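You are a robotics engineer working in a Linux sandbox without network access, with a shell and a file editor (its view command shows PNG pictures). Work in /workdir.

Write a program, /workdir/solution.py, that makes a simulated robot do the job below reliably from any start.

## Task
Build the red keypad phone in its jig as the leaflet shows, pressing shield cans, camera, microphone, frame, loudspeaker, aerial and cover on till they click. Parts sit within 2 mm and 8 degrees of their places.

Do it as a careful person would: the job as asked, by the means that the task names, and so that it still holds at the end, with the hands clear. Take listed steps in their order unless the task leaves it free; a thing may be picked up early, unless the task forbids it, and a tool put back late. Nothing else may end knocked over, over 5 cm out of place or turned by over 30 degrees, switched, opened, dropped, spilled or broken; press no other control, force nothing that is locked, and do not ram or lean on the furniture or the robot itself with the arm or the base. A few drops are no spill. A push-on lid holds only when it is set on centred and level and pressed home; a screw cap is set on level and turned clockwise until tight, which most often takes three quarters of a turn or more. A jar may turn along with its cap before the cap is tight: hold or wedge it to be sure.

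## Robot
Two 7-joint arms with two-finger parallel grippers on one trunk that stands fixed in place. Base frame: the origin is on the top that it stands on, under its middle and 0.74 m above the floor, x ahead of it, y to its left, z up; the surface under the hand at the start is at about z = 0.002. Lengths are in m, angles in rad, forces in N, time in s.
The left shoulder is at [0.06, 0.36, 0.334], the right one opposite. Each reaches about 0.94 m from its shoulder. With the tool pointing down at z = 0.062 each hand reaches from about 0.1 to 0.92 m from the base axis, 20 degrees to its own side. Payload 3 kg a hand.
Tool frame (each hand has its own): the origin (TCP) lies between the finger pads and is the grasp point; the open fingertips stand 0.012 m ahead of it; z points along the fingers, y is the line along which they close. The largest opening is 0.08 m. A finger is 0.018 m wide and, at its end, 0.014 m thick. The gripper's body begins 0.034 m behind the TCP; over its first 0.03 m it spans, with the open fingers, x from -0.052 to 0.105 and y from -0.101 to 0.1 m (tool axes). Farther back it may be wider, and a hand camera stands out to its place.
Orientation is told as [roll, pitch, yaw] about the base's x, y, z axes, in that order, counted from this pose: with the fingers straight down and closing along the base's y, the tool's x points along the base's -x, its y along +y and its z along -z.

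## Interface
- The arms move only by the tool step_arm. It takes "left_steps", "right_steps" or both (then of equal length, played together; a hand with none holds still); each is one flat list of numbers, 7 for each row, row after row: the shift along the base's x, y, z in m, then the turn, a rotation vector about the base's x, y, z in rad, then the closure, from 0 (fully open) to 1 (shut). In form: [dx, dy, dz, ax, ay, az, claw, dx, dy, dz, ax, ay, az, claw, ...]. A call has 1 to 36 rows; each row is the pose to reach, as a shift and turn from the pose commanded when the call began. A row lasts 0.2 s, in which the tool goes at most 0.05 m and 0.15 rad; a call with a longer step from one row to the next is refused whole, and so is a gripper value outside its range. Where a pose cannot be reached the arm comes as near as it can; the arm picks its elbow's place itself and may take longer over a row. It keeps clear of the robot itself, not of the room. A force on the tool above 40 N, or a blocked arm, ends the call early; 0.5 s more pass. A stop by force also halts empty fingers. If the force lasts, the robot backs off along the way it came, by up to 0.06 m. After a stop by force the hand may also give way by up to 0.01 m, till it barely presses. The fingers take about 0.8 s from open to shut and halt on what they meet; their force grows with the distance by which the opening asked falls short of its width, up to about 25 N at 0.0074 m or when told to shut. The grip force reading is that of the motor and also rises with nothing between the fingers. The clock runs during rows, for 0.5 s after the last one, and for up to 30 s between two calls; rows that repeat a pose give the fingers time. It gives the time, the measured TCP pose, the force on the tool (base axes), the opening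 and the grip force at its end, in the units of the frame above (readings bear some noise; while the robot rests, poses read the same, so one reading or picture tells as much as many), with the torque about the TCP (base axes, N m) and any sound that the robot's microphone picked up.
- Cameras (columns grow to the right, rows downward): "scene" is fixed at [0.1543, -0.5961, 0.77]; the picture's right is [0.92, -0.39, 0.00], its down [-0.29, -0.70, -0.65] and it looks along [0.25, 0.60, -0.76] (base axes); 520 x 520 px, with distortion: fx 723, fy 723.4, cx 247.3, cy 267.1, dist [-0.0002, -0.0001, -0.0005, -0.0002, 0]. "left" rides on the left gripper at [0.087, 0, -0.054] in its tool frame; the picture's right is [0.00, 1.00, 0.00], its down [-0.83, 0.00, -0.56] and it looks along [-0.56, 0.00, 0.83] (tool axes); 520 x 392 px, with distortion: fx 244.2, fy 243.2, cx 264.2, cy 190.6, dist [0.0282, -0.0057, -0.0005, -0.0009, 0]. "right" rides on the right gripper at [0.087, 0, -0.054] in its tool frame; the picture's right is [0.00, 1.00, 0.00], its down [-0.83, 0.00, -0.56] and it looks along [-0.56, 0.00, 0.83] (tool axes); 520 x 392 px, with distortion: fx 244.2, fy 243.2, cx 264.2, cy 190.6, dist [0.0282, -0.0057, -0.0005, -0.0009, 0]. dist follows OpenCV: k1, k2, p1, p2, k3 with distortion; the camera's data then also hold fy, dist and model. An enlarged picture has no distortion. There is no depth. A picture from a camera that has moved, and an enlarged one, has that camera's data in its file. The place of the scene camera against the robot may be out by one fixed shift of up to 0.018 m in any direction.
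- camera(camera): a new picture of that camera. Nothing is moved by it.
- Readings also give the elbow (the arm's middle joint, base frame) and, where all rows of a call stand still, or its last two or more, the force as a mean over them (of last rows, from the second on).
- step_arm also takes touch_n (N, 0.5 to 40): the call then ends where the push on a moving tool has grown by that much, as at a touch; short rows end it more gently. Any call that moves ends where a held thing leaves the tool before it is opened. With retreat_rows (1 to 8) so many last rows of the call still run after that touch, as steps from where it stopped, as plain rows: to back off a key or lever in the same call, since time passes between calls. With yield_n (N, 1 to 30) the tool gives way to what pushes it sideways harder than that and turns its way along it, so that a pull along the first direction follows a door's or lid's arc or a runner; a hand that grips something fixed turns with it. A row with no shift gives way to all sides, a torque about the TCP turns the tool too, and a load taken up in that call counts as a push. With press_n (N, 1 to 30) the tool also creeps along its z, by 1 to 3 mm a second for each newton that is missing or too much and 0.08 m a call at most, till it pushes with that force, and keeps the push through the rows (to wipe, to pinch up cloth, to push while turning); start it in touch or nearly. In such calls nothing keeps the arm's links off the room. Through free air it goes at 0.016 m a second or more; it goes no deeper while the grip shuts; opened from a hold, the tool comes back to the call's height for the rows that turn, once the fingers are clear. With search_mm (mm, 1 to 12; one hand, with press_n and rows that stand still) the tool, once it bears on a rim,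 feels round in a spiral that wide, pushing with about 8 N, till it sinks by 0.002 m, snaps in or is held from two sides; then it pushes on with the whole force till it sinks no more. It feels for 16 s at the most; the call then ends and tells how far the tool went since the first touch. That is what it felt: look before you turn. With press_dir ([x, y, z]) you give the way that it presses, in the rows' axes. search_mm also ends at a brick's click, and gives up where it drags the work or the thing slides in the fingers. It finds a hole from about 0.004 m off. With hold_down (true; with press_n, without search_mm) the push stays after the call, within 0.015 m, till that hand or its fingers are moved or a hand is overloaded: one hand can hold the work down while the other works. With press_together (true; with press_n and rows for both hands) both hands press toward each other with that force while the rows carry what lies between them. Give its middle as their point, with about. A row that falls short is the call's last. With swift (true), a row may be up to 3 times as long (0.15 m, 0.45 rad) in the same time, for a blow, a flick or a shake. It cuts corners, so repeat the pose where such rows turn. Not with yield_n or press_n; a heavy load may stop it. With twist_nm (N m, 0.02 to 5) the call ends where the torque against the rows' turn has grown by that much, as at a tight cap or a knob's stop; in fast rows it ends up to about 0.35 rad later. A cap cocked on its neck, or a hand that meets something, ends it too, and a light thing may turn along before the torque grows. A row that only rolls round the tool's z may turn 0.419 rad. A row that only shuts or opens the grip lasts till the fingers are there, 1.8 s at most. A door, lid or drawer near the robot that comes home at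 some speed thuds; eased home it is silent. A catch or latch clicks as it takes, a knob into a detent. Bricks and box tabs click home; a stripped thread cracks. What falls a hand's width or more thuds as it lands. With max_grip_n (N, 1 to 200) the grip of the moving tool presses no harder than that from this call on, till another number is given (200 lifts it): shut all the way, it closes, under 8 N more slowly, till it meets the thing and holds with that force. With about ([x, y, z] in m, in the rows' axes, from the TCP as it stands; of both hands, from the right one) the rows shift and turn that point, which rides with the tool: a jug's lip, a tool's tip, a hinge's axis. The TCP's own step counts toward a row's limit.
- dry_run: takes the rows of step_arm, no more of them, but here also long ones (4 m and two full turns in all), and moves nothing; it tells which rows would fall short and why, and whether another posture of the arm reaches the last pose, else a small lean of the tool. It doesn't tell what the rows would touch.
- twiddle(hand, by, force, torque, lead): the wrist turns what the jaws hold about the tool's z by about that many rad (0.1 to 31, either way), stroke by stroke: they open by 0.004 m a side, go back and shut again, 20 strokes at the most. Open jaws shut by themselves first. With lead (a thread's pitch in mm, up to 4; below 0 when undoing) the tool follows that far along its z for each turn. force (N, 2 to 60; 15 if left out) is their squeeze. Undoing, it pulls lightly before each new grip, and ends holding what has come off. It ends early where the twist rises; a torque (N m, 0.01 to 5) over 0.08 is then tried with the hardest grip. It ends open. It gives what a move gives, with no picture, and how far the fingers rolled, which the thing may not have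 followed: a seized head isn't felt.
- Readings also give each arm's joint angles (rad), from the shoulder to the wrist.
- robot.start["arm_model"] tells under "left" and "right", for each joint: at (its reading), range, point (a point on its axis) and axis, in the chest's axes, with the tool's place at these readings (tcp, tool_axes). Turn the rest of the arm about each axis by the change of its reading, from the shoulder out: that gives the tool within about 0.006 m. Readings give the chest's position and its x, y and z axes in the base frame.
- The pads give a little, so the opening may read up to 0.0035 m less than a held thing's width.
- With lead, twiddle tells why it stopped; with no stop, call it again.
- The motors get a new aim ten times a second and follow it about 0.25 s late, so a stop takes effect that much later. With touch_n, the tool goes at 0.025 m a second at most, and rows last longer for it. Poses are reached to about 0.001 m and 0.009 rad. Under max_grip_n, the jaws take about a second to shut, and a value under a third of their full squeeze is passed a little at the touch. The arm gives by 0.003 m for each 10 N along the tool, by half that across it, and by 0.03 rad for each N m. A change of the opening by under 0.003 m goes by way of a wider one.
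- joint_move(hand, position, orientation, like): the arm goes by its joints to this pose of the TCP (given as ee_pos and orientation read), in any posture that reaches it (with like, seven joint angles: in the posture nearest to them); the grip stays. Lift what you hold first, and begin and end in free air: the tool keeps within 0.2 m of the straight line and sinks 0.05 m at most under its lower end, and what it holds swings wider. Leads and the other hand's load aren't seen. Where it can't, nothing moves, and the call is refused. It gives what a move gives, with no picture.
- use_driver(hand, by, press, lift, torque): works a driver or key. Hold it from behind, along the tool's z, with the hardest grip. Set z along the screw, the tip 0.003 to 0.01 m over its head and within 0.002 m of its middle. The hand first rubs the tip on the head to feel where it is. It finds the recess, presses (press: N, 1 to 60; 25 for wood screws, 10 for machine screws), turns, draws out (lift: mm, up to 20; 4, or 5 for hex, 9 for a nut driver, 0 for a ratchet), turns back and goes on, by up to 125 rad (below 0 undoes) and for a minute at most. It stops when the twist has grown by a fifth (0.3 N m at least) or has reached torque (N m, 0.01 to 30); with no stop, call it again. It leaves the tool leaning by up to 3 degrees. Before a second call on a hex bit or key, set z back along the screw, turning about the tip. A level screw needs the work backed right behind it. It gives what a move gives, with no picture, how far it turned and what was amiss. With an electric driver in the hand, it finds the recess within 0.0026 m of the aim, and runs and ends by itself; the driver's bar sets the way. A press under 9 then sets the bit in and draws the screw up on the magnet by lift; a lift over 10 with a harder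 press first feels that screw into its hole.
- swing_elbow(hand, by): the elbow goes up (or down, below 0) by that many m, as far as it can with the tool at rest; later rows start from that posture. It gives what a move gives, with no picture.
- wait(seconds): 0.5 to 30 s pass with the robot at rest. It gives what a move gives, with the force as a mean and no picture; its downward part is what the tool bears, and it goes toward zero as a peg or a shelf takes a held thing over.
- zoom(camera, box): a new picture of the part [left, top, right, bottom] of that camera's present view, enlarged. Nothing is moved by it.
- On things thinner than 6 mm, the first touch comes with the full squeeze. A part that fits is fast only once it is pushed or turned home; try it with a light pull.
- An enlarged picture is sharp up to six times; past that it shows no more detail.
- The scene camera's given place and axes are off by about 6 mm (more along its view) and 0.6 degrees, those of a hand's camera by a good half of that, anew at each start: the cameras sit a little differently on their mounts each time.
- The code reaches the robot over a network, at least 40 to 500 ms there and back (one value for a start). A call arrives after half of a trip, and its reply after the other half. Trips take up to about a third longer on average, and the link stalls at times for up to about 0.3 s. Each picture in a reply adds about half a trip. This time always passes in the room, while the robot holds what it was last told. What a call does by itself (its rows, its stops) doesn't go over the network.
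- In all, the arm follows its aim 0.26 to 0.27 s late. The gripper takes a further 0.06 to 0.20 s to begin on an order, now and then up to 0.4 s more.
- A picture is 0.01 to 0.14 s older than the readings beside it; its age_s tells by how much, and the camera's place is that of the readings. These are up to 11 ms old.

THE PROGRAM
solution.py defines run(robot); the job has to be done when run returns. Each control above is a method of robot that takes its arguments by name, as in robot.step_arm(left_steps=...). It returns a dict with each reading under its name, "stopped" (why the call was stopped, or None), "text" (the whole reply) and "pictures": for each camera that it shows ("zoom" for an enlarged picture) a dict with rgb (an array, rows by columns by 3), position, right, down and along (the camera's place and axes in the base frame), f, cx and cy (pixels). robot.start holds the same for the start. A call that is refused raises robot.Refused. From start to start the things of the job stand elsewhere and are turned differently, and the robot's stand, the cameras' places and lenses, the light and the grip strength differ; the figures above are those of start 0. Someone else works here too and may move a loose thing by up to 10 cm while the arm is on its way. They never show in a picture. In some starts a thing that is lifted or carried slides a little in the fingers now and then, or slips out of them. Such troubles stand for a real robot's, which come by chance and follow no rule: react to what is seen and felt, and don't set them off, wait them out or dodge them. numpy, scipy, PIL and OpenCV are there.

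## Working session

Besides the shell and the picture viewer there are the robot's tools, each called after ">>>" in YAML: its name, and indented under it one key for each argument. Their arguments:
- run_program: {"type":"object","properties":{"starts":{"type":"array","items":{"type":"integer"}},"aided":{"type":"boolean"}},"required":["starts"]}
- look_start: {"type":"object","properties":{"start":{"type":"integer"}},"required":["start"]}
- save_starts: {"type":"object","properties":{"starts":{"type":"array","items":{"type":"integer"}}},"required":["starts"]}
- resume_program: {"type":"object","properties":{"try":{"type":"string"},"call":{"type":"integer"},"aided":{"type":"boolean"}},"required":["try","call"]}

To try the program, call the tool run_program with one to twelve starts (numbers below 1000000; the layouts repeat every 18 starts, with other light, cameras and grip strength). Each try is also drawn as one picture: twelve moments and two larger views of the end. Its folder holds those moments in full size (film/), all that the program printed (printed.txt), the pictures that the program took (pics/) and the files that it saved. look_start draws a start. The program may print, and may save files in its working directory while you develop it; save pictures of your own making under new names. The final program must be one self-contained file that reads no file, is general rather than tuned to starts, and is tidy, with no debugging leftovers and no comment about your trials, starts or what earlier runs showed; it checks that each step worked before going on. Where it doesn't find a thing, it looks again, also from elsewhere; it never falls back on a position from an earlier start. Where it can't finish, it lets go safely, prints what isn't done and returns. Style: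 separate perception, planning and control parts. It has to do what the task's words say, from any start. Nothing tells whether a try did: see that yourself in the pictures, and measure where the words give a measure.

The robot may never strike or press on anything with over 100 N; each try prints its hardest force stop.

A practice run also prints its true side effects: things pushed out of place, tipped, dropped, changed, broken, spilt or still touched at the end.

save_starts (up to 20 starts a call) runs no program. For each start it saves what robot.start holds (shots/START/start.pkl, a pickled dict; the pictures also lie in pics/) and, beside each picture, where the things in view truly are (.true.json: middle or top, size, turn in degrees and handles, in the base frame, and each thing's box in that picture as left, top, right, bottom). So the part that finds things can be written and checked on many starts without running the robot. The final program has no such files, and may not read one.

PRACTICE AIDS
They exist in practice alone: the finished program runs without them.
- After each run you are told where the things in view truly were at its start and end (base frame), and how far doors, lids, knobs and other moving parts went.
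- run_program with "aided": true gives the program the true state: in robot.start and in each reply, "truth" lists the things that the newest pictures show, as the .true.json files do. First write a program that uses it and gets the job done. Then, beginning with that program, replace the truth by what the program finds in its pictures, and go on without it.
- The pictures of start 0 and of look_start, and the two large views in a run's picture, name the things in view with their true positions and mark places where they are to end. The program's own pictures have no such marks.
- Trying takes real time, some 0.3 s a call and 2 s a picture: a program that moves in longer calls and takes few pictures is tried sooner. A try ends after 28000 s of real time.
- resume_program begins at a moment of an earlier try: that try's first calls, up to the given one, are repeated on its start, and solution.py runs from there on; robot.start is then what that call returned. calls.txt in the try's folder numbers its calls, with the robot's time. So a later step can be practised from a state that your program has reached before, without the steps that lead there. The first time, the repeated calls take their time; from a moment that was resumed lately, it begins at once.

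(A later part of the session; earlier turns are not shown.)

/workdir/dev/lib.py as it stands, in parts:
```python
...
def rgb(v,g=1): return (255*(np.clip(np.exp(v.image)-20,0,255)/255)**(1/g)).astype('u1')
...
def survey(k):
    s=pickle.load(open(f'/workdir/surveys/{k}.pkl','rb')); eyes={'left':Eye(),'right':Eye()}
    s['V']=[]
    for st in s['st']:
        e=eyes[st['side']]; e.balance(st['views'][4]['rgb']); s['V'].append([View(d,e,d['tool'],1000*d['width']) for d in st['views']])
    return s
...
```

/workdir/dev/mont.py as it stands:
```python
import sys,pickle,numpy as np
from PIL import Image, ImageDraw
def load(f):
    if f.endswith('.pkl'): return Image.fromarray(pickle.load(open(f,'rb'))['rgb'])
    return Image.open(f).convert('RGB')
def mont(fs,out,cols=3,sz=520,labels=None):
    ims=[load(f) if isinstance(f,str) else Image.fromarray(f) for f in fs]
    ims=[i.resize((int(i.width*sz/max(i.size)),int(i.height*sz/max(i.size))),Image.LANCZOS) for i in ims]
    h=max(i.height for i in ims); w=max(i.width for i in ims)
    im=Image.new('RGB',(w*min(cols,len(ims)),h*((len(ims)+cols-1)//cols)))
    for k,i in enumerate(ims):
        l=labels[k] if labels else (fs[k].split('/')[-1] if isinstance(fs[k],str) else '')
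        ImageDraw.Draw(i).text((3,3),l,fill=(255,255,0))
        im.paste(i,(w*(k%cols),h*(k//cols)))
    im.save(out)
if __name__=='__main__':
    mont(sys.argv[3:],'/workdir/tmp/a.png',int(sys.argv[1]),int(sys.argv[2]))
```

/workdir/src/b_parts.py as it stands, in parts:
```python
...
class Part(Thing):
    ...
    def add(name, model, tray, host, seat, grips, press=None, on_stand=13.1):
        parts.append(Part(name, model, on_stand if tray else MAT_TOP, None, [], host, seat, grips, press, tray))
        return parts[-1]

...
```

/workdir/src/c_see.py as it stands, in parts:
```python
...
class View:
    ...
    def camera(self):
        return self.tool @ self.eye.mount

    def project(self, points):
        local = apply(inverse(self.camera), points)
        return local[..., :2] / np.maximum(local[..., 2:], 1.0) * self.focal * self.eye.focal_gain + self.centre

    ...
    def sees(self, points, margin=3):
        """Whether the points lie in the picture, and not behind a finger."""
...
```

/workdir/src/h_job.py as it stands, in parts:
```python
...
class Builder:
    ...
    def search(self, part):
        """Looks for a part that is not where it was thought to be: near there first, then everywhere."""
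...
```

```bash
cd /workdir && for s in 2 5 6 7 8 9; do echo "=== s$s"; grep -v "^ \|^==\|^refused\|^calibrated\|^$" runs/041_start$s/printed.txt | cut -c1-150 | uniq -c; grep -c refused runs/041_start$s/printed.txt; grep "stopped\|heard" runs/041_start$s/printed.txt | grep -v "heard snap" | cut -c1-150; done
```

```text
=== s2
      1 the right hand meets something
      1 the back cover cannot be pinned down
      1 the right hand meets something
      1 The phone is built.
      1 sounds ['snap', 'snap', 'snap', 'snap', 'snap', 'snap', 'snap', 'snap'] clock 1143.9
4
=== s5
      1 the SIM card has not gone into its place
      4 there is no way to grip the SIM card
      1 Not fitted: SIM card, torch, earphone jack, battery, back cover
      1 sounds ['snap', 'snap', 'snap', 'snap', 'snap', 'snap', 'snap'] clock 1201.2
2
=== s6
      1 the SIM card has not gone into its place
      2 there is no way to grip the SIM card
      1 Not fitted: SIM card, torch, earphone jack, battery, back cover
      1 sounds ['snap', 'snap', 'snap', 'snap', 'snap', 'snap', 'snap'] clock 1155.8
6
=== s7
      1 the right hand finds no way
      1 stopped (left hand): the held thing left the tool; the commanded pose is now the measured one
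      2 the left hand finds no way
      1 stopped (left hand): the arm was blocked (arm near the robot's body); the commanded pose is now the measured one
      7 there is no way to grip the large shield can
      1 Not fitted: large shield can, microphone, camera, inner frame, aerial, vibration motor, loudspeaker, SIM card, torch, earphone jack, battery, back cov
      1 sounds ['snap'] clock 846.9
58
      stopped stopped (left hand): the held thing left the tool; the commanded pose is now the measured one at call 135 joint_move
stopped (left hand): the held thing left the tool; the commanded pose is now the measured one
      stopped stopped (left hand): the arm was blocked (arm near the robot's body); the commanded pose is now the measured one at call 455 joint_move
stopped (left hand): the arm was blocked (arm near the robot's body); the commanded pose is now the measured one
=== s8
      1 The phone is built.
      1 sounds ['snap', 'snap', 'snap', 'snap', 'snap', 'snap', 'snap', 'snap'] clock 1193.8
6
=== s9
      1 stopped (left hand): the held thing left the tool; the commanded pose is now the measured one
      1 the large shield can cannot be pinned down
      1 the vibration motor has not gone into its place
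      1 there is no way to grip the vibration motor
      1 the right hand finds no way
      1 The phone is built.
      1 sounds ['snap', 'snap', 'snap', 'snap', 'snap', 'snap', 'snap', 'snap'] clock 1392.6
25
      stopped stopped (left hand): the held thing left the tool; the commanded pose is now the measured one at call 373 joint_move
stopped (left hand): the held thing left the tool; the commanded pose is now the measured one
```

```bash
cd /workdir && grep -v "^refused\|    low\|press z" runs/041_start7/printed.txt | cut -c1-170 | sed -n '1,200p' | grep -n "" | sed -n '1,40p;75,150p'; grep "^refused" runs/041_start7/printed.txt | sort | uniq -c
```

```text
1:calibrated left 11 ('315.16 420.00 2.00 yaw -90.2 tilt 0.0', 'sup 0.79') [ 3.64  2.6  -0.25] [ 4.75 -1.52  4.26] 1.0051 [0.2  0.14 0.12]
2:the right hand finds no way
3:calibrated right 7 ('314.89 420.09 2.00 yaw -89.9 tilt 0.0', 'sup 0.78') [ 1.9  -0.08  1.86] [ 0.23 -1.22 -2.56] 0.9943 [0.13 0.14 0.11]
4:== front shell clock 156.4
5: -- try front shell true [423 701   6] yaw 90.0 tilt 0 call 112 real 173
6:  plan front shell 423.46 700.09 2.00 yaw 89.3 tilt 0.0 direct ('left', 0, 'cost 3.4 open 59 turn 0', '0.00 0.00 13.80 yaw -90.0 tilt 0.0')
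7:   steep ['0.46', '0.14'] 0.75 0.07 0.00 yaw 0.3 tilt 0.0
8:   found 423.44 700.65 2.10 yaw 89.5 tilt 0.2 sup 0.76 like 0.97
9:  plan front shell 423.53 700.57 2.00 yaw 89.5 tilt 0.0 direct ('left', 0, 'cost 1.9 open 59 turn 0', '0.00 0.00 13.80 yaw -90.0 tilt 0.0')
10:   before grip [ 0.05 -0.09 -0.  ] sup 0.79 F 0.8
11:   held [-0.32 -0.06 -0.11] [ 0.12  0.27 -0.21] sup 0.78 w 53.60
12:      stopped stopped (left hand): the held thing left the tool; the commanded pose is now the measured one at call 135 joint_move
13:stopped (left hand): the held thing left the tool; the commanded pose is now the measured one
14: -- try front shell true [427 498  12] yaw -47.0 tilt 5 call 137 real 203
15:  plan front shell 338.50 433.60 11.45 yaw -81.1 tilt 0.0 direct ('left', 0, 'cost 3.3 open 59 turn 0', '0.00 0.00 13.80 yaw -90.0 tilt 0.0')
16:   steep [] []
17:  plan front shell 426.39 499.04 2.00 yaw -49.2 tilt 0.0 direct ('left', 0, 'cost 4.6 open 80 turn 0', '-10.50 0.00 16.30 yaw 90.0 tilt 0.0')
18:   steep ['0.48', '0.21', '0.06'] 0.84 1.17 -0.00 yaw 0.6 tilt 0.0
19:   found 427.35 497.92 8.51 yaw -47.8 tilt 5.4 sup 0.76 like 0.99
20:  plan front shell 427.35 497.92 8.51 yaw -47.8 tilt 5.4 direct ('left', 0, 'cost 2.1 open 59 turn 0', '0.00 0.00 13.80 yaw 90.0 tilt 0.0')
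21:   before grip [-0.06 -0.04  0.  ] sup 0.75 F -0.7
22:   held [-0.15  0.12 -0.03] [ 0.09  0.27 -0.1 ] sup 0.76 w 53.30
23:   held [-0.04  0.04  0.09] [0.15 0.11 0.02] sup 0.76 w 53.30
24:   release at [0. 0. 0.] F 0.2
25:   RESULT front shell [ 0.34  0.34 -0.21] [-0.01 -0.21 -0.23] misfit 0.61 -0.10 sup 0.75 like 0.98
26:== earpiece clock 274.4
27: -- try earpiece true [364 310  15] yaw -100.0 tilt 0 call 188 real 249
28:  plan earpiece 363.22 308.84 13.10 yaw -99.6 tilt 0.0 direct ('left', 0, 'cost 7.6 open 20 turn 0', '0.00 -4.80 12.90 yaw -90.0 tilt 0.0')
29:   steep ['0.83', '0.04'] -1.15 0.76 -0.00 yaw 179.7 tilt 0.0
30:   found 364.37 309.82 13.64 yaw -99.9 tilt 2.9 sup 0.90 like 1.00
31:  plan earpiece 363.80 309.93 13.10 yaw -99.8 tilt 0.0 direct ('left', 0, 'cost 7.6 open 20 turn 0', '0.00 -4.80 12.90 yaw -90.0 tilt 0.0')
32:   before grip [ 0.31 -0.94  0.  ] sup 0.90 F 0.7
33:   held [ 0.07 -0.01  0.94] [-0.6   1.59  0.4 ] sup 0.87 w 14.70
34:   held [ 0.05  0.03 -1.19] [-1.54 -0.76 -0.26] sup 0.82 w 14.70
35:   release at [-0.   -0.    2.78] F -0.4
36:   host front shell -0.28 0.64 10.00 yaw -0.1 tilt 0.0
37:   RESULT earpiece [-0.22 -0.42 -0.3 ] [-1.97  0.36 -0.09] misfit 0.44 -0.14 sup 0.77 like 0.93
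38:== display clock 312.1
39: -- try display true [205 594  15] yaw -120.0 tilt 1 call 227 real 277
40:  plan display 204.33 593.89 13.10 yaw -120.8 tilt 0.0 direct ('left', 1, 'cost 9.0 open 64 turn 0', '0.00 0.00 13.00 yaw 0.0 tilt 0.0')
75:  plan small shield can 346.94 216.63 11.30 yaw -99.6 tilt 0.0 direct ('left', 1, 'cost 4.7 open 18 turn 0', '0.00 0.00 12.70 yaw 0.0 tilt 0.0')
76:   steep ['0.76', '0.10', '0.09'] -0.67 1.21 -0.00 yaw 179.6 tilt 0.0
77:   found 348.11 217.17 11.57 yaw -100.0 tilt 1.3 sup 0.79 like 0.99
78:  plan small shield can 347.86 216.97 11.30 yaw -100.2 tilt 0.0 direct ('left', 1, 'cost 4.6 open 18 turn 0', '0.00 0.00 12.70 yaw 180.0 tilt 0.0')
79:   before grip [-0.62 -0.12  0.  ] sup 0.89 F -0.5
80:   held [-0.    0.3   0.75] [ 0.84 -0.01 -0.6 ] sup 0.93 w 12.80
81:   held [-0.   -0.    0.01] [-0.14  0.25  0.09] sup 0.93 w 12.80
82:   release at [-0.   -0.    1.69] F 2.3
83:   host circuit board -0.45 0.68 15.00 yaw -0.2 tilt 0.0
84:   host front shell -0.03 0.43 10.00 yaw -0.1 tilt 0.0 sup 0.71 vis 0.36
85:   RESULT small shield can [-0.26 -0.19  1.07] [ 0.31  0.58 -0.01] misfit 0.32 1.17 sup 0.86 like 1.00
86:      heard snap at call 389 step_arm
87:   host circuit board -0.38 0.39 15.00 yaw -0.2 tilt 0.0
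88:   host front shell 0.04 0.68 10.00 yaw -0.3 tilt 0.0 sup 0.74 vis 0.36
89:   RESULT small shield can [-0.18  0.08  0.02] [ 0.56  0.71 -0.08] misfit 0.18 0.17 sup 0.88 like 1.00
90:== large shield can clock 508.2
91: -- try large shield can true [142 276   1] yaw 36.0 tilt 0 call 398 real 439
92:  plan large shield can 142.50 276.23 2.00 yaw -143.9 tilt 0.0 aside ('left', 0, 'cost 12.3 open 30 turn 0', '-0.00 -2.13 11.56 yaw -90.0 tilt 15.0')
93:   steep ['0.58', '0.09', '0.04'] -0.46 0.83 -0.00 yaw -180.0 tilt 0.0
94:   found 142.40 276.56 -0.43 yaw -143.8 tilt 0.3 sup 0.83 like 0.99
95:  plan large shield can 142.77 276.13 -0.00 yaw -143.9 tilt 0.0 aside ('left', 0, 'cost 16.9 open 30 turn 0', '-0.00 -2.13 13.56 yaw -90.0 tilt 15.0')
96:the left hand finds no way
97: -- try large shield can true [142 276   1] yaw 36.0 tilt 0 call 422 real 492
98:  plan large shield can 142.77 276.13 -0.00 yaw -143.9 tilt 0.0 aside ('left', 0, 'cost 21.6 open 30 turn 0', '-0.00 -2.13 13.56 yaw -90.0 tilt 15.0')
99:   steep ['0.63', '0.10', '0.04'] -0.17 -0.44 -0.00 yaw 179.9 tilt 0.0
100:   found 142.39 276.68 -0.45 yaw -144.1 tilt 0.4 sup 0.77 like 1.00
101:  plan large shield can 142.48 276.09 -0.00 yaw -143.8 tilt 0.0 aside ('left', 0, 'cost 21.7 open 30 turn 0', '-0.00 -2.13 13.56 yaw -90.0 tilt 15.0')
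102:the left hand finds no way
103: -- try large shield can true [142 276   1] yaw 36.0 tilt 0 call 440 real 542
104:  plan large shield can 142.48 276.09 -0.00 yaw -143.8 tilt 0.0 aside ('left', 0, 'cost 27.1 open 30 turn 0', '-0.00 -2.13 13.56 yaw -90.0 tilt 15.0')
105:   steep ['0.64', '0.09', '0.04'] -0.33 -0.29 0.00 yaw 179.9 tilt 0.0
106:   found 142.32 276.60 -0.44 yaw -143.8 tilt 0.3 sup 0.79 like 1.00
107:  plan large shield can 142.53 276.10 -0.00 yaw -144.0 tilt 0.0 aside ('left', 0, 'cost 27.1 open 30 turn 0', '-0.00 -2.13 13.56 yaw -90.0 tilt 15.0')
108:      stopped stopped (left hand): the arm was blocked (arm near the robot's body); the commanded pose is now the measured one at call 455 joint_move
109:stopped (left hand): the arm was blocked (arm near the robot's body); the commanded pose is now the measured one
110: -- try large shield can true [142 276   1] yaw 36.0 tilt 0 call 455 real 593
111:  plan large shield can 142.53 276.10 -0.00 yaw -144.0 tilt 0.0 aside None
112:   steep ['0.55'] 0.59 -0.18 -0.00 yaw -179.5 tilt 0.0
113:   found 141.97 275.93 -0.07 yaw -143.3 tilt 0.3 sup 0.83 like 1.00
114:  plan large shield can 142.10 275.92 -0.00 yaw -143.5 tilt 0.0 aside None
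115:there is no way to grip the large shield can
116: -- try large shield can true [142 276   1] yaw 36.0 tilt 0 call 467 real 692
117:  plan large shield can 142.10 275.92 -0.00 yaw -143.5 tilt 0.0 aside None
118:   steep ['0.55'] 0.07 -0.18 -0.00 yaw 180.0 tilt 0.0
119:   found 141.96 276.05 -0.06 yaw -143.4 tilt 0.3 sup 0.83 like 1.00
120:  plan large shield can 142.06 276.02 -0.00 yaw -143.5 tilt 0.0 aside None
121:there is no way to grip the large shield can
122: -- try large shield can true [142 276   1] yaw 36.0 tilt 0 call 475 real 711
123:  plan large shield can 142.06 276.02 -0.00 yaw -143.5 tilt 0.0 aside None
124:   steep ['0.54'] 0.11 0.03 -0.00 yaw 180.0 tilt 0.0
125:   found 141.99 275.91 0.04 yaw -143.5 tilt 0.1 sup 0.82 like 1.00
126:  plan large shield can 141.90 275.92 0.00 yaw -143.5 tilt 0.0 aside None
127:there is no way to grip the large shield can
128: -- try large shield can true [142 276   1] yaw 36.0 tilt 0 call 483 real 732
129:  plan large shield can 141.90 275.92 0.00 yaw -143.5 tilt 0.0 aside None
130:   steep ['0.56'] -0.40 -0.01 -0.00 yaw -180.0 tilt 0.0
131:   found 142.02 276.20 -0.30 yaw -143.6 tilt 0.1 sup 0.80 like 1.00
132:  plan large shield can 142.12 275.78 -0.00 yaw -143.5 tilt 0.0 aside None
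133:there is no way to grip the large shield can
134: -- try large shield can true [142 276   1] yaw 36.0 tilt 0 call 491 real 757
135:  plan large shield can 142.12 275.78 -0.00 yaw -143.5 tilt 0.0 aside None
136:   steep ['0.55'] -0.22 -0.39 -0.00 yaw 179.8 tilt 0.0
137:   found 141.84 276.39 -0.54 yaw -143.5 tilt 0.2 sup 0.83 like 1.00
138:  plan large shield can 142.38 275.84 -0.00 yaw -143.6 tilt 0.0 aside None
139:there is no way to grip the large shield can
140: -- try large shield can true [142 276   1] yaw 36.0 tilt 0 call 499 real 776
141:  plan large shield can 142.38 275.84 -0.00 yaw -143.6 tilt 0.0 aside None
142:   steep ['0.57'] 0.05 -0.37 -0.00 yaw -180.0 tilt 0.0
143:   found 142.01 276.13 -0.16 yaw -143.6 tilt 0.1 sup 0.80 like 1.00
144:  plan large shield can 142.03 275.88 0.00 yaw -143.5 tilt 0.0 aside None
145:there is no way to grip the large shield can
146: -- try large shield can true [142 276   1] yaw 36.0 tilt 0 call 507 real 792
147:  plan large shield can 142.03 275.88 0.00 yaw -143.5 tilt 0.0 aside None
148:   steep ['0.56'] -0.12 -0.20 -0.00 yaw 179.9 tilt 0.0
149:   found 141.99 276.12 -0.06 yaw -143.5 tilt 0.2 sup 0.84 like 1.00
150:  plan large shield can 142.02 276.05 0.00 yaw -143.5 tilt 0.0 aside None
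     58 refused it found no way there; nothing moved
```

```bash
cd /workdir && awk '/== large shield/,/== micro/' runs/041_start9/printed.txt | grep -v "^refused\|    low\|press z" | cut -c1-170;  awk '/== vibration/,/== loud/' runs/041_start9/printed.txt | grep -v "^refused\|    low\|press z" | cut -c1-170; awk '/== back cover/,/== xx/' runs/041_start2/printed.txt | grep -v "^refused\|    low\|press z" | cut -c1-170
```

```text
== large shield can clock 416.7
 -- try large shield can true [496  57  10] yaw -57.0 tilt 7 call 342 real 334
  plan large shield can 496.38 58.36 2.00 yaw -56.1 tilt 0.0 aside None
   steep ['0.39', '0.06', '0.05'] 0.88 -0.36 0.00 yaw 179.4 tilt 0.0
   found 496.41 57.14 7.78 yaw -56.8 tilt 6.9 sup 0.87 like 1.00
  plan large shield can 496.41 57.14 7.78 yaw -56.8 tilt 6.9 direct ('left', 0, 'cost 6.7 open 29 turn 180', '0.00 0.00 12.80 yaw -90.0 tilt 0.0')
   before grip [-0.43  0.65  0.  ] sup 0.91 F 2.1
   held [-0.63  0.01  0.04] [0.32 0.15 0.14] sup 0.94 w 23.70
      stopped stopped (left hand): the held thing left the tool; the commanded pose is now the measured one at call 373 joint_move
stopped (left hand): the held thing left the tool; the commanded pose is now the measured one
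 -- try large shield can true [404  31   9] yaw 178.0 tilt 28 call 375 real 368
  plan large shield can 359.49 29.52 18.00 yaw 112.4 tilt 0.0 aside ('left', 1, 'cost 7.4 open 25 turn 180', '0.00 0.00 13.90 yaw 0.0 tilt 0.0')
   steep ['0.14', '0.08', '0.07'] -13.57 22.01 0.00 yaw -112.2 tilt 0.0
   found 342.60 8.77 21.02 yaw 164.4 tilt 46.7 sup 0.41 like 0.71
  plan large shield can 359.49 29.52 18.00 yaw 112.4 tilt 0.0 aside ('left', 1, 'cost 7.4 open 25 turn 180', '0.00 0.00 13.90 yaw 0.0 tilt 0.0')
   steep ['0.06', '0.05', '0.05'] -6.82 -3.66 -0.00 yaw -111.1 tilt 0.0
  plan large shield can 320.92 216.15 2.00 yaw -80.2 tilt 0.0 aside None
   steep ['0.13', '0.09', '0.09'] -16.26 -4.49 -0.00 yaw 94.4 tilt 0.0
   found 313.66 237.38 -11.69 yaw -161.9 tilt 94.2 sup 0.34 like 0.95
  plan large shield can 320.92 216.15 2.00 yaw -80.2 tilt 0.0 aside None
   steep ['0.13', '0.11', '0.10'] -8.05 -3.77 0.00 yaw 94.6 tilt 0.0
   found 315.39 221.71 -2.51 yaw -165.6 tilt 51.3 sup 0.37 like 0.92
  plan large shield can 320.92 216.15 2.00 yaw -80.2 tilt 0.0 aside None
   steep ['0.13', '0.12', '0.12'] -15.18 -5.74 -0.00 yaw 94.4 tilt 0.0
   found 311.23 226.56 -4.55 yaw -166.8 tilt 41.0 sup 0.30 like 0.98
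  plan large shield can 317.31 236.49 2.00 yaw -79.6 tilt 0.0 aside None
   steep ['0.13', '0.10', '0.09'] 4.99 -4.08 -0.00 yaw 93.6 tilt 0.0
   found 310.25 235.71 4.20 yaw -162.8 tilt 87.9 sup 0.41 like 0.87
  plan large shield can 317.31 236.49 2.00 yaw -79.6 tilt 0.0 aside None
   steep ['0.11', '0.11', '0.11'] 8.15 -18.46 -0.00 yaw 93.9 tilt 0.0
  plan large shield can 253.54 -114.97 2.00 yaw -53.6 tilt 0.0 aside None
   steep ['0.39', '0.07', '0.07'] 0.14 4.16 -0.00 yaw 179.5 tilt 0.0
   found 256.69 -112.71 5.08 yaw -53.9 tilt 3.0 sup 0.39 like 0.98
  plan large shield can 253.54 -114.97 2.00 yaw -53.6 tilt 0.0 aside None
   steep ['0.32', '0.11', '0.08'] -4.24 3.25 -0.00 yaw 179.6 tilt 0.0
   found 253.34 -110.11 5.72 yaw -53.0 tilt 4.6 sup 0.39 like 0.98
  plan large shield can 253.54 -114.97 2.00 yaw -53.6 tilt 0.0 aside None
   steep ['0.40', '0.07', '0.07'] 0.90 2.38 -0.00 yaw 179.7 tilt 0.0
   found 255.78 -113.09 10.72 yaw -53.6 tilt 1.2 sup 0.37 like 0.96
the large shield can cannot be pinned down
 -- try large shield can true [404  31   9] yaw 178.0 tilt 28 call 453 real 474
  plan large shield can 403.61 31.06 2.00 yaw -3.8 tilt 0.0 direct ('right', 1, 'cost 3.1 open 25 turn 180', '-5.00 0.00 12.80 yaw 180.0 tilt 0.0')
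   steep ['0.27', '0.11', '0.08'] 0.74 0.44 0.00 yaw 179.4 tilt 0.0
   found 403.61 31.10 7.67 yaw -2.3 tilt 28.1 sup 0.89 like 0.89
  plan large shield can 403.61 31.10 7.67 yaw -2.3 tilt 28.1 direct ('right', 1, 'cost 3.8 open 25 turn 180', '-5.00 0.00 12.80 yaw 180.0 tilt 0.0')
   before grip [-0.16  0.12  0.  ] sup 0.92 F 1.9
   held [ 0.01 -0.06 -0.06] [-0.29 -0.71 -0.05] sup 0.91 w 19.80
   held [ 0.03 -0.01  0.01] [-0.01  0.07  0.02] sup 0.93 w 19.80
   release at [ 0.   -0.    0.17] F 3.1
   host circuit board -0.27 0.49 15.00 yaw -0.2 tilt 0.0
   host front shell -0.26 0.32 10.00 yaw -0.2 tilt 0.0 sup 0.77 vis 0.40
   RESULT large shield can [-0.02  0.12  1.37] [0.07 0.56 0.07] misfit 0.13 1.50 sup 0.89 like 0.98
      heard snap at call 517 step_arm
   host circuit board -0.14 0.38 15.00 yaw -0.2 tilt 0.0
   host front shell -0.18 0.15 10.00 yaw -0.1 tilt 0.0 sup 0.78 vis 0.39
   RESULT large shield can [ 0.   -0.   -0.02] [0.04 0.3  0.2 ] misfit 0.03 0.05 sup 0.94 like 0.99
== microphone clock 662.9
== vibration motor clock 914.0
 -- try vibration motor true [ 243 -177   15] yaw -54.0 tilt 0 call 726 real 789
  plan vibration motor 243.07 -177.84 13.10 yaw -54.3 tilt 0.0 direct ('right', 1, 'cost 3.4 open 15 turn 0', '0.00 0.00 12.70 yaw 180.0 tilt 0.0')
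   steep ['0.56'] -1.26 0.29 -0.00 yaw 54.3 tilt 0.0
   found 242.87 -176.78 13.18 yaw -54.3 tilt 5.0 sup 0.73 like 1.00
  plan vibration motor 242.80 -176.61 13.10 yaw -54.3 tilt 0.0 direct ('right', 1, 'cost 3.4 open 15 turn 0', '0.00 0.00 12.70 yaw 180.0 tilt 0.0')
   before grip [ 0.1  -0.32 -0.  ] sup 0.85 F 0.2
   held [-0.02 -0.1   0.03] [0.07 0.05 0.  ] sup 0.88 w 8.90
   held [-0.02  0.1   0.01] [ 0.2  -0.33 -0.  ] sup 0.87 w 8.90
   release at [ 0.   -0.    2.66] F 0.5
   host inner frame -0.70 -0.43 16.10 yaw -0.2 tilt 0.0
   host front shell -0.73 -0.33 10.00 yaw -0.1 tilt 0.0 sup 0.77 vis 0.24
   RESULT vibration motor [0.47 0.33 1.03] [ 3.01 -5.8   0.  ] misfit 0.42 1.60 sup 0.93 like 0.99
the vibration motor has not gone into its place
 -- try vibration motor true [335   5  24] yaw -94.0 tilt 7 call 760 real 822
  plan vibration motor 334.89 5.47 22.93 yaw -90.3 tilt 6.5 aside ('right', 1, 'cost 10.7 open 16 turn 0', '-0.98 0.65 14.23 yaw -179.8 tilt 6.5')
   steep ['0.83'] -0.18 -0.13 0.03 yaw 90.3 tilt 6.5
   found 334.97 5.47 22.53 yaw -90.3 tilt 6.6 sup 0.89 like 0.99
  plan vibration motor 334.94 6.47 21.90 yaw -90.3 tilt 0.0 aside None
there is no way to grip the vibration motor
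 -- try vibration motor true [335   5  24] yaw -94.0 tilt 7 call 764 real 871
  plan vibration motor 334.94 6.47 21.90 yaw -90.3 tilt 0.0 aside None
   steep ['0.87'] 1.07 0.42 0.00 yaw 90.3 tilt 0.0
   found 335.08 5.26 23.48 yaw -90.2 tilt 4.1 sup 0.88 like 0.96
  plan vibration motor 335.05 5.44 23.49 yaw -90.3 tilt 0.0 direct ('right', 1, 'cost 4.3 open 15 turn 0', '0.00 0.00 13.51 yaw 180.0 tilt 0.0')
   before grip [ 1.15  0.09 -0.  ] sup 0.68 F 0.1
   held [-0.03 -0.11  0.29] [-1.71 -5.17  0.01] sup 0.88 w 8.80
   held [-0.03 -0.02 -0.05] [-0.07 -0.32 -0.  ] sup 0.87 w 8.80
   release at [-0.    0.    1.88] F -0.5
   host inner frame -0.71 -0.13 16.10 yaw -0.2 tilt 0.0
   host front shell -0.73 -0.08 10.00 yaw -0.1 tilt 0.0 sup 0.77 vis 0.24
   RESULT vibration motor [-0.35 -0.09  0.58] [-0.03  0.03 -0.  ] misfit 0.36 0.58 sup 0.93 like 1.00
== loudspeaker clock 1023.0
== back cover clock 844.9
 -- try back cover None call 876 real 786
  plan back cover 432.23 28.74 2.00 yaw -4.9 tilt 0.0 direct ('right', 0, 'cost 1.4 open 59 turn 0', '0.00 0.00 16.30 yaw 90.0 tilt 0.0')
   steep ['0.44', '0.03'] -0.18 0.28 0.00 yaw 0.0 tilt 0.0
   found 432.09 28.97 1.98 yaw -4.8 tilt 0.3 sup 0.92 like 0.99
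  plan back cover 432.06 28.91 2.00 yaw -4.8 tilt 0.0 direct ('right', 0, 'cost 1.4 open 59 turn 0', '0.00 0.00 16.30 yaw 90.0 tilt 0.0')
   before grip [0.04 0.07 0.  ] sup 0.85 F 0.0
   held [-0.15  0.36 -0.21] [ 0.22 -0.08  0.09] sup 0.82 w 53.60
   held [-0.12  0.12 -0.17] [ 0.2   0.09 -0.14] sup 0.82 w 53.60
   held [-0.12  1.91 -0.49] [ 0.5  -1.14 -0.25] sup 0.77 w 53.60
   held [ 0.17 -0.19  0.14] [-0.11 -0.16  0.14] sup 0.72 w 53.60
   release at [ 0. -0.  0.] F 0.2
the right hand meets something
 -- try back cover None call 913 real 817
  plan back cover 431.71 28.93 2.08 yaw -4.5 tilt 0.0 direct ('right', 0, 'cost 2.5 open 59 turn 0', '0.00 0.00 16.30 yaw -90.0 tilt 0.0')
   steep ['0.11'] -0.47 -21.97 -0.05 yaw 179.6 tilt 0.0
  plan back cover 431.79 27.24 2.00 yaw -4.9 tilt 0.0 direct ('right', 0, 'cost 2.6 open 59 turn 0', '0.00 0.00 16.30 yaw -90.0 tilt 0.0')
   steep ['0.10'] -0.41 -20.55 0.00 yaw 180.0 tilt 0.0
  plan back cover 431.78 27.14 2.00 yaw -4.9 tilt 0.0 direct ('right', 0, 'cost 2.6 open 59 turn 0', '0.00 0.00 16.30 yaw -90.0 tilt 0.0')
   steep ['0.10', '0.01'] -0.37 -20.31 0.00 yaw 180.0 tilt 0.0
  plan back cover 431.44 27.07 2.00 yaw -4.9 tilt 0.0 direct ('right', 0, 'cost 2.5 open 59 turn 0', '0.00 0.00 16.30 yaw -90.0 tilt 0.0')
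   steep ['0.10'] 0.14 -20.09 0.00 yaw -180.0 tilt 0.0
  plan back cover 431.78 27.14 2.00 yaw -4.9 tilt 0.0 direct ('right', 0, 'cost 2.6 open 59 turn 0', '0.00 0.00 16.30 yaw -90.0 tilt 0.0')
   steep ['0.10'] -0.19 -20.17 0.00 yaw -180.0 tilt 0.0
  plan back cover 431.70 27.05 2.00 yaw -4.9 tilt 0.0 direct ('right', 0, 'cost 2.6 open 59 turn 0', '0.00 0.00 16.30 yaw -90.0 tilt 0.0')
   steep ['0.10'] -0.05 -19.94 0.00 yaw 180.0 tilt 0.0
  plan back cover 431.60 27.22 2.00 yaw -4.9 tilt 0.0 direct ('right', 0, 'cost 2.5 open 59 turn 0', '0.00 0.00 16.30 yaw -90.0 tilt 0.0')
   steep ['0.10'] -0.00 -20.36 0.00 yaw 180.0 tilt 0.0
  plan back cover 431.80 27.15 2.00 yaw -4.9 tilt 0.0 direct ('right', 0, 'cost 2.6 open 59 turn 0', '0.00 0.00 16.30 yaw -90.0 tilt 0.0')
   steep ['0.10'] -0.27 -20.12 0.00 yaw 180.0 tilt 0.0
  plan back cover 431.74 27.10 2.00 yaw -4.9 tilt 0.0 direct ('right', 0, 'cost 2.6 open 59 turn 0', '0.00 0.00 16.30 yaw -90.0 tilt 0.0')
   steep ['0.13', '0.01'] -0.17 -10.19 0.00 yaw -180.0 tilt 0.0
   found 430.52 16.35 1.33 yaw 175.1 tilt 1.4 sup 0.39 like 0.84
  plan back cover 431.74 27.10 2.00 yaw -4.9 tilt 0.0 direct ('right', 0, 'cost 2.6 open 59 turn 0', '0.00 0.00 16.30 yaw -90.0 tilt 0.0')
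   steep ['0.77'] -0.03 0.07 0.00 yaw -0.1 tilt 0.0
   found 431.93 27.11 1.72 yaw -4.8 tilt 0.4 sup 0.92 like 1.00
the back cover cannot be pinned down
 -- try back cover None call 1006 real 925
  plan back cover 431.70 26.96 2.00 yaw -4.9 tilt 0.0 direct ('right', 0, 'cost 2.6 open 59 turn 0', '0.00 0.00 16.30 yaw -90.0 tilt 0.0')
   steep ['0.13', '0.01'] -0.34 -10.06 0.00 yaw -179.9 tilt 0.0
   found 430.36 16.44 1.17 yaw 175.1 tilt 1.6 sup 0.39 like 0.85
  plan back cover 431.70 26.96 2.00 yaw -4.9 tilt 0.0 direct ('right', 0, 'cost 2.6 open 59 turn 0', '0.00 0.00 16.30 yaw -90.0 tilt 0.0')
   steep ['0.77'] -0.03 0.17 0.00 yaw -0.0 tilt 0.0
   found 431.98 27.11 1.57 yaw -4.8 tilt 0.4 sup 0.92 like 1.00
  plan back cover 431.61 26.94 2.00 yaw -4.9 tilt 0.0 direct ('right', 0, 'cost 2.5 open 59 turn 0', '0.00 0.00 16.30 yaw -90.0 tilt 0.0')
   before grip [-0.07 -0.17  0.  ] sup 0.87 F -0.7
   held [0.35 0.28 0.35] [-0.   -0.    0.38] sup 0.84 w 53.80
   held [-0.11 -0.28 -0.24] [-0.2   0.33 -0.09] sup 0.85 w 53.80
   held [ 0.06 -0.    0.02] [-0.42  0.93  0.14] sup 0.84 w 53.80
   held [-0.06  0.18  0.4 ] [-0.06 -0.7  -0.15] sup 0.91 w 53.80
   release at [0. 0. 0.] F -0.2
the right hand meets something
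 -- try back cover None call 1056 real 971
  plan back cover 431.82 26.53 2.30 yaw -5.2 tilt 0.0 direct ('right', 0, 'cost 5.3 open 59 turn 0', '0.00 0.00 16.30 yaw 90.0 tilt 0.0')
   steep ['0.44', '0.03'] -0.09 0.28 -0.00 yaw 0.5 tilt 0.0
   found 431.94 26.85 2.15 yaw -4.7 tilt 0.5 sup 0.91 like 0.99
  plan back cover 432.00 26.90 2.00 yaw -4.7 tilt 0.0 direct ('right', 0, 'cost 5.4 open 59 turn 0', '0.00 0.00 16.30 yaw 90.0 tilt 0.0')
   before grip [-0.04  0.23  0.  ] sup 0.84 F 0.5
   held [ 0.06  0.13 -0.07] [ 0.21 -0.03  0.09] sup 0.81 w 53.90
   held [-0.16  0.13 -0.17] [ 0.2   0.09 -0.16] sup 0.81 w 53.90
   release at [-0. -0.  0.] F 1.9
   RESULT back cover [-0.36 -0.23  0.67] [ 0.4   0.11 -0.03] misfit 0.46 1.16 sup 0.87 like 0.99
      heard snap at call 1110 step_arm
   RESULT back cover [-0.06 -0.74  0.26] [-0.15 -0.37  0.03] misfit 0.75 0.60 sup 0.85 like 0.99
The phone is built.
sounds ['snap', 'snap', 'snap', 'snap', 'snap', 'snap', 'snap', 'snap'] clock 1143.9
```

```bash
cd /workdir && cat > tmp/mv.py <<'EOF'
exec(open('/workdir/dev/lib.py').read())
import re
for d in sorted(glob.glob('runs/04[01]_start*')):
    k=int(d.split('start')[1]); s=pickle.load(open(f'surveys/{k}.pkl','rb')); tr=s['truth']
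    TN = {'torch': 'torch module', 'SIM card': 'sim card', 'battery': 'phone battery', 'camera': 'phone camera', 'loudspeaker': 'round loudspeaker'}
    seen=set(); out=[]
    L=open(d+'/printed.txt').read().split('\n')
    for i,l in enumerate(L):
        m=re.match(r' -- try (.*) true \[(.*)\] yaw (\S+)',l)
        if m and m[1] not in seen:
            seen.add(m[1]); p=np.array(m[2].split(),float); t=tr.get(TN.get(m[1],m[1]))
            pl=re.search(r' (-?\d+\.\d\d) (-?\d+\.\d\d) (-?\d+\.\d\d) yaw',L[i+1])
            if t is not None and np.linalg.norm(np.array(t['centre'][:2])*1000-p[:2])>3: out.append((m[1],'survey-run',np.array(t['centre'])*1000,'now',p,'plan',pl and pl[0]))
        if 'left the tool' in l and l.startswith('stopped'): out.append(('SLIP',[x for x in L[:i] if x.startswith('==')][-1]))
        if 'has moved' in l: out.append(l)
    print(d); [print('   ',o) for o in out]
EOF
python tmp/mv.py; grep -n "joint_move" runs/041_start9/calls.txt | sed -n '150,175p' | cut -c1-200
```

```text
runs/040_start1
    ('SLIP', '== earpiece clock 179.8')
runs/040_start12
    ('large shield can', 'survey-run', array([346., 367.,  12.]), 'now', array([345., 424.,   3.]), 'plan', ' 345.14 424.68 2.48 yaw')
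runs/040_start14
    the earpiece has moved
    ('SLIP', '== display clock 244.9')
runs/040_start15
    ('SLIP', '== front shell clock 117.5')
runs/040_start3
runs/040_start4
runs/041_start2
runs/041_start5
runs/041_start6
runs/041_start7
    ('SLIP', '== front shell clock 156.4')
runs/041_start8
runs/041_start9
    ('SLIP', '== large shield can clock 416.7')
354:354 432.3 s joint_move
355:355 433.3 s joint_move
356:356 434.2 s joint_move
357:357 435.2 s joint_move
358:358 436.2 s joint_move
359:359 437.2 s joint_move
360:360 438.1 s joint_move
361:361 439.1 s joint_move
362:362 440.1 s joint_move
364:364 441.4 s joint_move
365:365 442.4 s joint_move
368:368 446.8 s joint_move
369:369 447.8 s joint_move
371:371 450.5 s joint_move
372:372 452.5 s joint_move
373:373 455.1 s joint_move
377:377 463.4 s joint_move
380:380 466.5 s joint_move
383:383 472.8 s joint_move
386:386 476.6 s joint_move
389:389 482.3 s joint_move
392:392 489.4 s joint_move
395:395 495.4 s joint_move
398:398 502.3 s joint_move
401:401 508.2 s joint_move
404:404 514.7 s joint_move
```

```bash
cd /workdir && awk '/== earpiece/,/== keypad/' runs/040_start14/printed.txt | cut -c1-170 | head -50; sed -n '370,376p' runs/041_start9/calls.txt; cat runs/041_start9/pics/*.json | head -c 600; ls runs/040_start14/pics | wc -l
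```

```text
== earpiece clock 188.5
 -- try earpiece true [292 -98  15] yaw -64.0 tilt 0 call 149 real 235
  plan earpiece 291.97 -98.09 13.10 yaw -64.2 tilt 0.0 direct ('left', 0, 'cost 4.9 open 20 turn 0', '0.00 -4.80 12.90 yaw -90.0 tilt 0.0')
   steep ['0.89', '0.07', '0.04'] 0.86 0.35 0.00 yaw -179.8 tilt 0.0
   found 292.89 -98.56 13.96 yaw -64.0 tilt 2.9 sup 0.77 like 0.97
  plan earpiece 291.95 -98.53 13.10 yaw -63.9 tilt 0.0 direct ('left', 0, 'cost 4.9 open 20 turn 0', '0.00 -4.80 12.90 yaw 90.0 tilt 0.0')
   before grip [0.17 1.6  0.  ] sup 0.94 F 0.0
the earpiece has moved
 -- try earpiece true [292 -98  15] yaw -64.0 tilt 0 call 163 real 247
  plan earpiece 291.95 -98.53 13.10 yaw -63.9 tilt 0.0 direct ('left', 0, 'cost 4.9 open 20 turn 0', '0.00 -4.80 12.90 yaw -90.0 tilt 0.0')
   steep ['0.88', '0.07'] 0.29 0.36 0.00 yaw 180.0 tilt 0.0
   found 292.54 -98.55 13.64 yaw -63.9 tilt 1.7 sup 0.93 like 0.99
  plan earpiece 292.05 -98.79 13.10 yaw -63.8 tilt 0.0 direct ('left', 0, 'cost 4.9 open 20 turn 0', '0.00 -4.80 12.90 yaw -90.0 tilt 0.0')
   before grip [-0.1   0.08 -0.  ] sup 0.92 F -0.7
   held [ 0.62 -0.03  1.64] [ 0.85 -8.01 -1.64] sup 0.82 w 14.40
   held [ 0.06  0.   -0.06] [ 0.04 -1.96  0.8 ] sup 0.84 w 14.40
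   release at [0.   0.   4.84] F 0.2
   host front shell 0.39 -0.23 10.00 yaw -0.0 tilt 0.0
   RESULT earpiece [-0.23 -0.11 -0.35] [-0.38  0.01  0.07] misfit 0.25 -0.33 sup 0.85 like 0.98
== display clock 244.9
 -- try display true [251 232  15] yaw -65.0 tilt 0 call 198 real 272
  plan display 250.85 231.78 13.10 yaw -64.4 tilt 0.0 direct ('left', 1, 'cost 7.7 open 64 turn 0', '0.00 0.00 13.00 yaw 0.0 tilt 0.0')
   steep ['0.80', '0.10', '0.05'] -0.07 0.28 0.00 yaw -0.2 tilt 0.0
   found 251.00 232.01 13.75 yaw -64.6 tilt 0.2 sup 0.90 like 0.98
  plan display 251.14 231.42 13.10 yaw -64.6 tilt 0.0 direct ('left', 1, 'cost 7.7 open 64 turn 0', '0.00 0.00 13.00 yaw 0.0 tilt 0.0')
   before grip [-0.06  0.06  0.  ] sup 0.81 F -1.0
   held [-0.48 -0.23  0.59] [-0.99  0.53 -0.3 ] sup 0.78 w 58.20
refused it found no way there; nothing moved
refused it found no way there; nothing moved
      stopped stopped (left hand): the held thing left the tool; the commanded pose is now the measured one at call 217 joint_move
stopped (left hand): the held thing left the tool; the commanded pose is now the measured one
 -- try display true [348  99   4] yaw 108.0 tilt 180 call 217 real 290
  plan display 352.61 42.92 11.45 yaw -86.1 tilt 0.0 aside None
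   steep ['0.06'] 7.88 20.25 0.00 yaw 86.1 tilt 0.0
the display is not to be seen
 -- try display true [348  99   4] yaw 108.0 tilt 180 call 264 real 327
  plan display 352.61 42.92 11.45 yaw -86.1 tilt 0.0 aside None
   steep ['0.07'] 8.00 20.68 -0.00 yaw 86.5 tilt 0.0
the display is not to be seen
 -- try display true [348  99   4] yaw 108.0 tilt 180 call 312 real 367
  plan display 352.61 42.92 11.45 yaw -86.1 tilt 0.0 aside None
   steep ['0.06'] 3.63 21.02 -0.00 yaw 86.7 tilt 0.0
the display is not to be seen
 -- try display true [348  99   4] yaw 108.0 tilt 180 call 360 real 407
  plan display 352.61 42.92 11.45 yaw -86.1 tilt 0.0 aside None
   steep ['0.06'] 7.89 20.64 -0.00 yaw 86.3 tilt 0.0
the display is not to be seen
 -- try display true [348  99   4] yaw 108.0 tilt 180 call 408 real 440
  plan display 352.61 42.92 11.45 yaw -86.1 tilt 0.0 aside None
   steep ['0.07'] 7.91 20.61 -0.00 yaw 86.3 tilt 0.0
370 448.0 s zoom
371 450.5 s joint_move
372 452.5 s joint_move
373 455.1 s joint_move
374 456.6 s step_arm
375 457.8 s step_arm
376 460.2 s step_arm
{"position": [0.3928, 0.2229, 0.3487], "right": [0.0011, 1.0, 0.0018], "down": [0.8273, -0.0019, 0.5616], "along": [0.5616, 0.0009, -0.8273], "f": 244.2, "cx": 264.2, "cy": 190.6, "fy": 243.2, "dist": [0.0282, -0.0057, -0.0005, -0.0009, 0], "model": "radial", "age_s": 0.021}{"position": [0.4332, -0.2078, 0.3172], "right": [0.0008, 1.0, 0.0015], "down": [0.8275, -0.0015, 0.5616], "along": [0.5616, 0.0008, -0.8275], "f": 244.2, "cx": 264.2, "cy": 190.6, "fy": 243.2, "dist": [0.0282, -0.0057, -0.0005, -0.0009, 0], "model": "radial", "age_s": 0.033}{"position": [0.0192, -0.1132, 0.9747], "right": 730
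```

```bash
cd /workdir && ls shots/0 shots/0/pics; python - <<'EOF'
import json,glob,pickle,numpy as np
t=json.load(open(sorted(glob.glob('shots/0/pics/*scene*.true.json'))[0]))
L=t if isinstance(t,list) else t.get('things',t)
for x in L: print({k:v for k,v in x.items() if k not in('box',)})
for k in range(18):
    s=pickle.load(open(f'surveys/{k}.pkl','rb'))['truth']
    for f in glob.glob(f'shots/{k}/pics/*.true.json'):
        t=json.load(open(f)); L=t if isinstance(t,list) else t.get('things',t)
        for x in L:
            if x['name'] in s and 'centre' in x and np.linalg.norm(np.array(x['centre'])-s[x['name']]['centre'])>.003: print(k,x['name'],x['centre'],s[x['name']]['centre'])
EOF
```

```text
shots/0:
pics
start.pkl

shots/0/pics:
000_left.json
000_left.png
000_left.true.json
000_right.json
000_right.png
000_right.true.json
000_scene.json
000_scene.png
000_scene.true.json
{'name': 'front shell', 'centre': [0.536, 0.316, 0.006], 'size': [0.054, 0.128, 0.008], 'yaw': -115.0, 'tilt': 0, 'foot_top_z': [0.002, 0.01]}
{'name': 'keypad', 'centre': [0.234, 0.167, 0.015], 'size': [0.05, 0.047, 0.005], 'yaw': -111.0, 'tilt': 0, 'foot_top_z': [0.013, 0.018]}
{'name': 'display', 'centre': [0.267, 0.24, 0.015], 'size': [0.043, 0.059, 0.003], 'yaw': -118.0, 'tilt': 0, 'foot_top_z': [0.013, 0.016]}
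{'name': 'earpiece', 'centre': [0.33, -0.062, 0.015], 'size': [0.015, 0.007, 0.003], 'yaw': -91.0, 'tilt': 0, 'foot_top_z': [0.013, 0.016]}
{'name': 'circuit board', 'centre': [0.3, 0.315, 0.015], 'size': [0.05, 0.124, 0.004], 'yaw': -112.0, 'tilt': 0, 'foot_top_z': [0.013, 0.017]}
{'name': 'vibration motor', 'centre': [0.282, -0.153, 0.015], 'size': [0.01, 0.01, 0.003], 'yaw': -91.0, 'tilt': 0, 'foot_top_z': [0.013, 0.016]}
{'name': 'earphone jack', 'centre': [0.281, -0.197, 0.016], 'size': [0.007, 0.013, 0.005], 'yaw': -91.0, 'tilt': 0, 'foot_top_z': [0.013, 0.018]}
{'name': 'torch module', 'centre': [0.236, -0.058, 0.016], 'size': [0.01, 0.009, 0.006], 'yaw': -91.0, 'tilt': 0, 'foot_top_z': [0.013, 0.019]}
{'name': 'sim card', 'centre': [0.233, -0.184, 0.013], 'size': [0.015, 0.025, 0.001], 'yaw': -91.0, 'tilt': 0, 'foot_top_z': [0.013, 0.014]}
{'name': 'phone battery', 'centre': [0.421, -0.309, 0.006], 'size': [0.04, 0.055, 0.007], 'yaw': 176.0, 'tilt': 0, 'foot_top_z': [0.002, 0.009]}
{'name': 'large shield can', 'centre': [0.353, -0.278, 0.003], 'size': [0.024, 0.02, 0.003], 'yaw': -134.0, 'tilt': 6, 'foot_top_z': [0.0, 0.006]}
{'name': 'small shield can', 'centre': [0.328, -0.156, 0.012], 'size': [0.015, 0.013, 0.003], 'yaw': -91.0, 'tilt': 0, 'foot_top_z': [0.011, 0.014]}
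{'name': 'phone camera', 'centre': [0.327, -0.198, 0.016], 'size': [0.008, 0.008, 0.006], 'yaw': -91.0, 'tilt': 0, 'foot_top_z': [0.013, 0.019]}
{'name': 'microphone', 'centre': [0.284, -0.057, 0.014], 'size': [0.007, 0.007, 0.002], 'yaw': -91.0, 'tilt': 0, 'foot_top_z': [0.013, 0.016]}
{'name': 'inner frame', 'centre': [0.44, 0.156, 0.005], 'size': [0.05, 0.124, 0.007], 'yaw': -2.0, 'tilt': 0, 'foot_top_z': [0.002, 0.009]}
{'name': 'round loudspeaker', 'centre': [0.283, -0.103, 0.016], 'size': [0.024, 0.024, 0.006], 'yaw': -91.0, 'tilt': 0, 'foot_top_z': [0.013, 0.019]}
```

```bash
cd /workdir && ls runs/036_start14 runs/040_start1 | head -80 | tr '\n' ' '; cat > tmp/v.py <<'EOF'
exec(open('/workdir/dev/lib.py').read())
ims=[]
for k in (1,14,4,7):
    s=survey(k); t=s['truth']['large shield can']; c=np.array(t['centre'])*1000; print(k,t, s['truth'].get('sim card'), s['truth'].get('microphone'))
    vs=[(np.linalg.norm(v.camera[:3,3]-c),v) for st in s['V'] for v in st[:4] if v.sees(c[None],30)[0]]
    for d,v in sorted(vs,key=lambda x:x[0])[:2]:
        u=v.project(c).astype(int); im=np.pad(rgb(v,1.3),((70,70),(70,70),(0,0)))[u[1]:u[1]+140,u[0]:u[0]+140]; ims.append(im)
mont(ims,'tmp/a.png',4,390)
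EOF
python tmp/v.py
```

```text
runs/036_start14: 001_calibration_right.pkl 002_calibration_left.pkl 003_found_large_shield_can.pkl 004_can_wide.pkl calls.txt film film.png pics printed.txt solution.py state_0117.pk state_0123.pk  runs/040_start1: 001_calibration_right.pkl 002_calibration_left.pkl 003_found_front_shell.pkl 004_held_front_shell.pkl 005_held_front_shell.pkl 006_set_front_shell.pkl 007_found_earpiece.pkl 008_held_earpiece.pkl 009_held_earpiece.pkl 010_found_earpiece.pkl 011_found_earpiece.pkl 012_found_earpiece.pkl 013_found_earpiece.pkl 014_found_earpiece.pkl 015_found_earpiece.pkl 016_found_earpiece.pkl 017_found_earpiece.pkl 018_found_earpiece.pkl calls.txt film film.png pics printed.txt solution.py state_0115.pk state_0146.pk state_0170.pk state_0177.pk state_0183.pk state_0189.pk state_0195.pk state_0201.pk state_0207.pk state_0213.pk state_0219.pk 1 {'name': 'large shield can', 'centre': [0.246, -0.237, 0.01], 'size': [0.024, 0.02, 0.003], 'yaw': 130.0, 'tilt': 15, 'foot_top_z': [0.006, 0.014]} {'name': 'sim card', 'centre': [0.261, -0.226, 0.016], 'size': [0.015, 0.025, 0.001], 'yaw': -87.0, 'tilt': 19, 'foot_top_z': [0.011, 0.021]} {'name': 'microphone', 'centre': [0.31, -0.097, 0.014], 'size': [0.007, 0.007, 0.002], 'yaw': -89.0, 'tilt': 0, 'foot_top_z': [0.013, 0.016]}
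14 {'name': 'large shield can', 'centre': [0.254, -0.11, 0.011], 'size': [0.024, 0.02, 0.003], 'yaw': 7.0, 'tilt': 16, 'foot_top_z': [0.006, 0.016]} {'name': 'sim card', 'centre': [0.262, -0.251, 0.013], 'size': [0.015, 0.025, 0.001], 'yaw': -64.0, 'tilt': 0, 'foot_top_z': [0.013, 0.014]} {'name': 'microphone', 'centre': [0.25, -0.113, 0.015], 'size': [0.007, 0.007, 0.002], 'yaw': -65.0, 'tilt': 16, 'foot_top_z': [0.013, 0.017]}
4 {'name': 'large shield can', 'centre': [0.144, 0.09, 0.006], 'size': [0.024, 0.02, 0.003], 'yaw': -41.0, 'tilt': 19, 'foot_top_z': [0.0, 0.013]} {'name': 'sim card', 'centre': [0.133, 0.126, 0.013], 'size': [0.015, 0.025, 0.001], 'yaw': -75.0, 'tilt': 0, 'foot_top_z': [0.013, 0.014]} {'name': 'microphone', 'centre': [0.147, 0.262, 0.014], 'size': [0.007, 0.007, 0.002], 'yaw': -75.0, 'tilt': 0, 'foot_top_z': [0.013, 0.016]}
7 {'name': 'large shield can', 'centre': [0.142, 0.276, 0.001], 'size': [0.024, 0.02, 0.003], 'yaw': 36.0, 'tilt': 0, 'foot_top_z': [0.0, 0.003]} {'name': 'sim card', 'centre': [0.25, 0.204, 0.013], 'size': [0.015, 0.025, 0.001], 'yaw': -100.0, 'tilt': 0, 'foot_top_z': [0.013, 0.014]} {'name': 'microphone', 'centre': [0.319, 0.322, 0.014], 'size': [0.007, 0.007, 0.002], 'yaw': -100.0, 'tilt': 0, 'foot_top_z': [0.013, 0.016]}
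```

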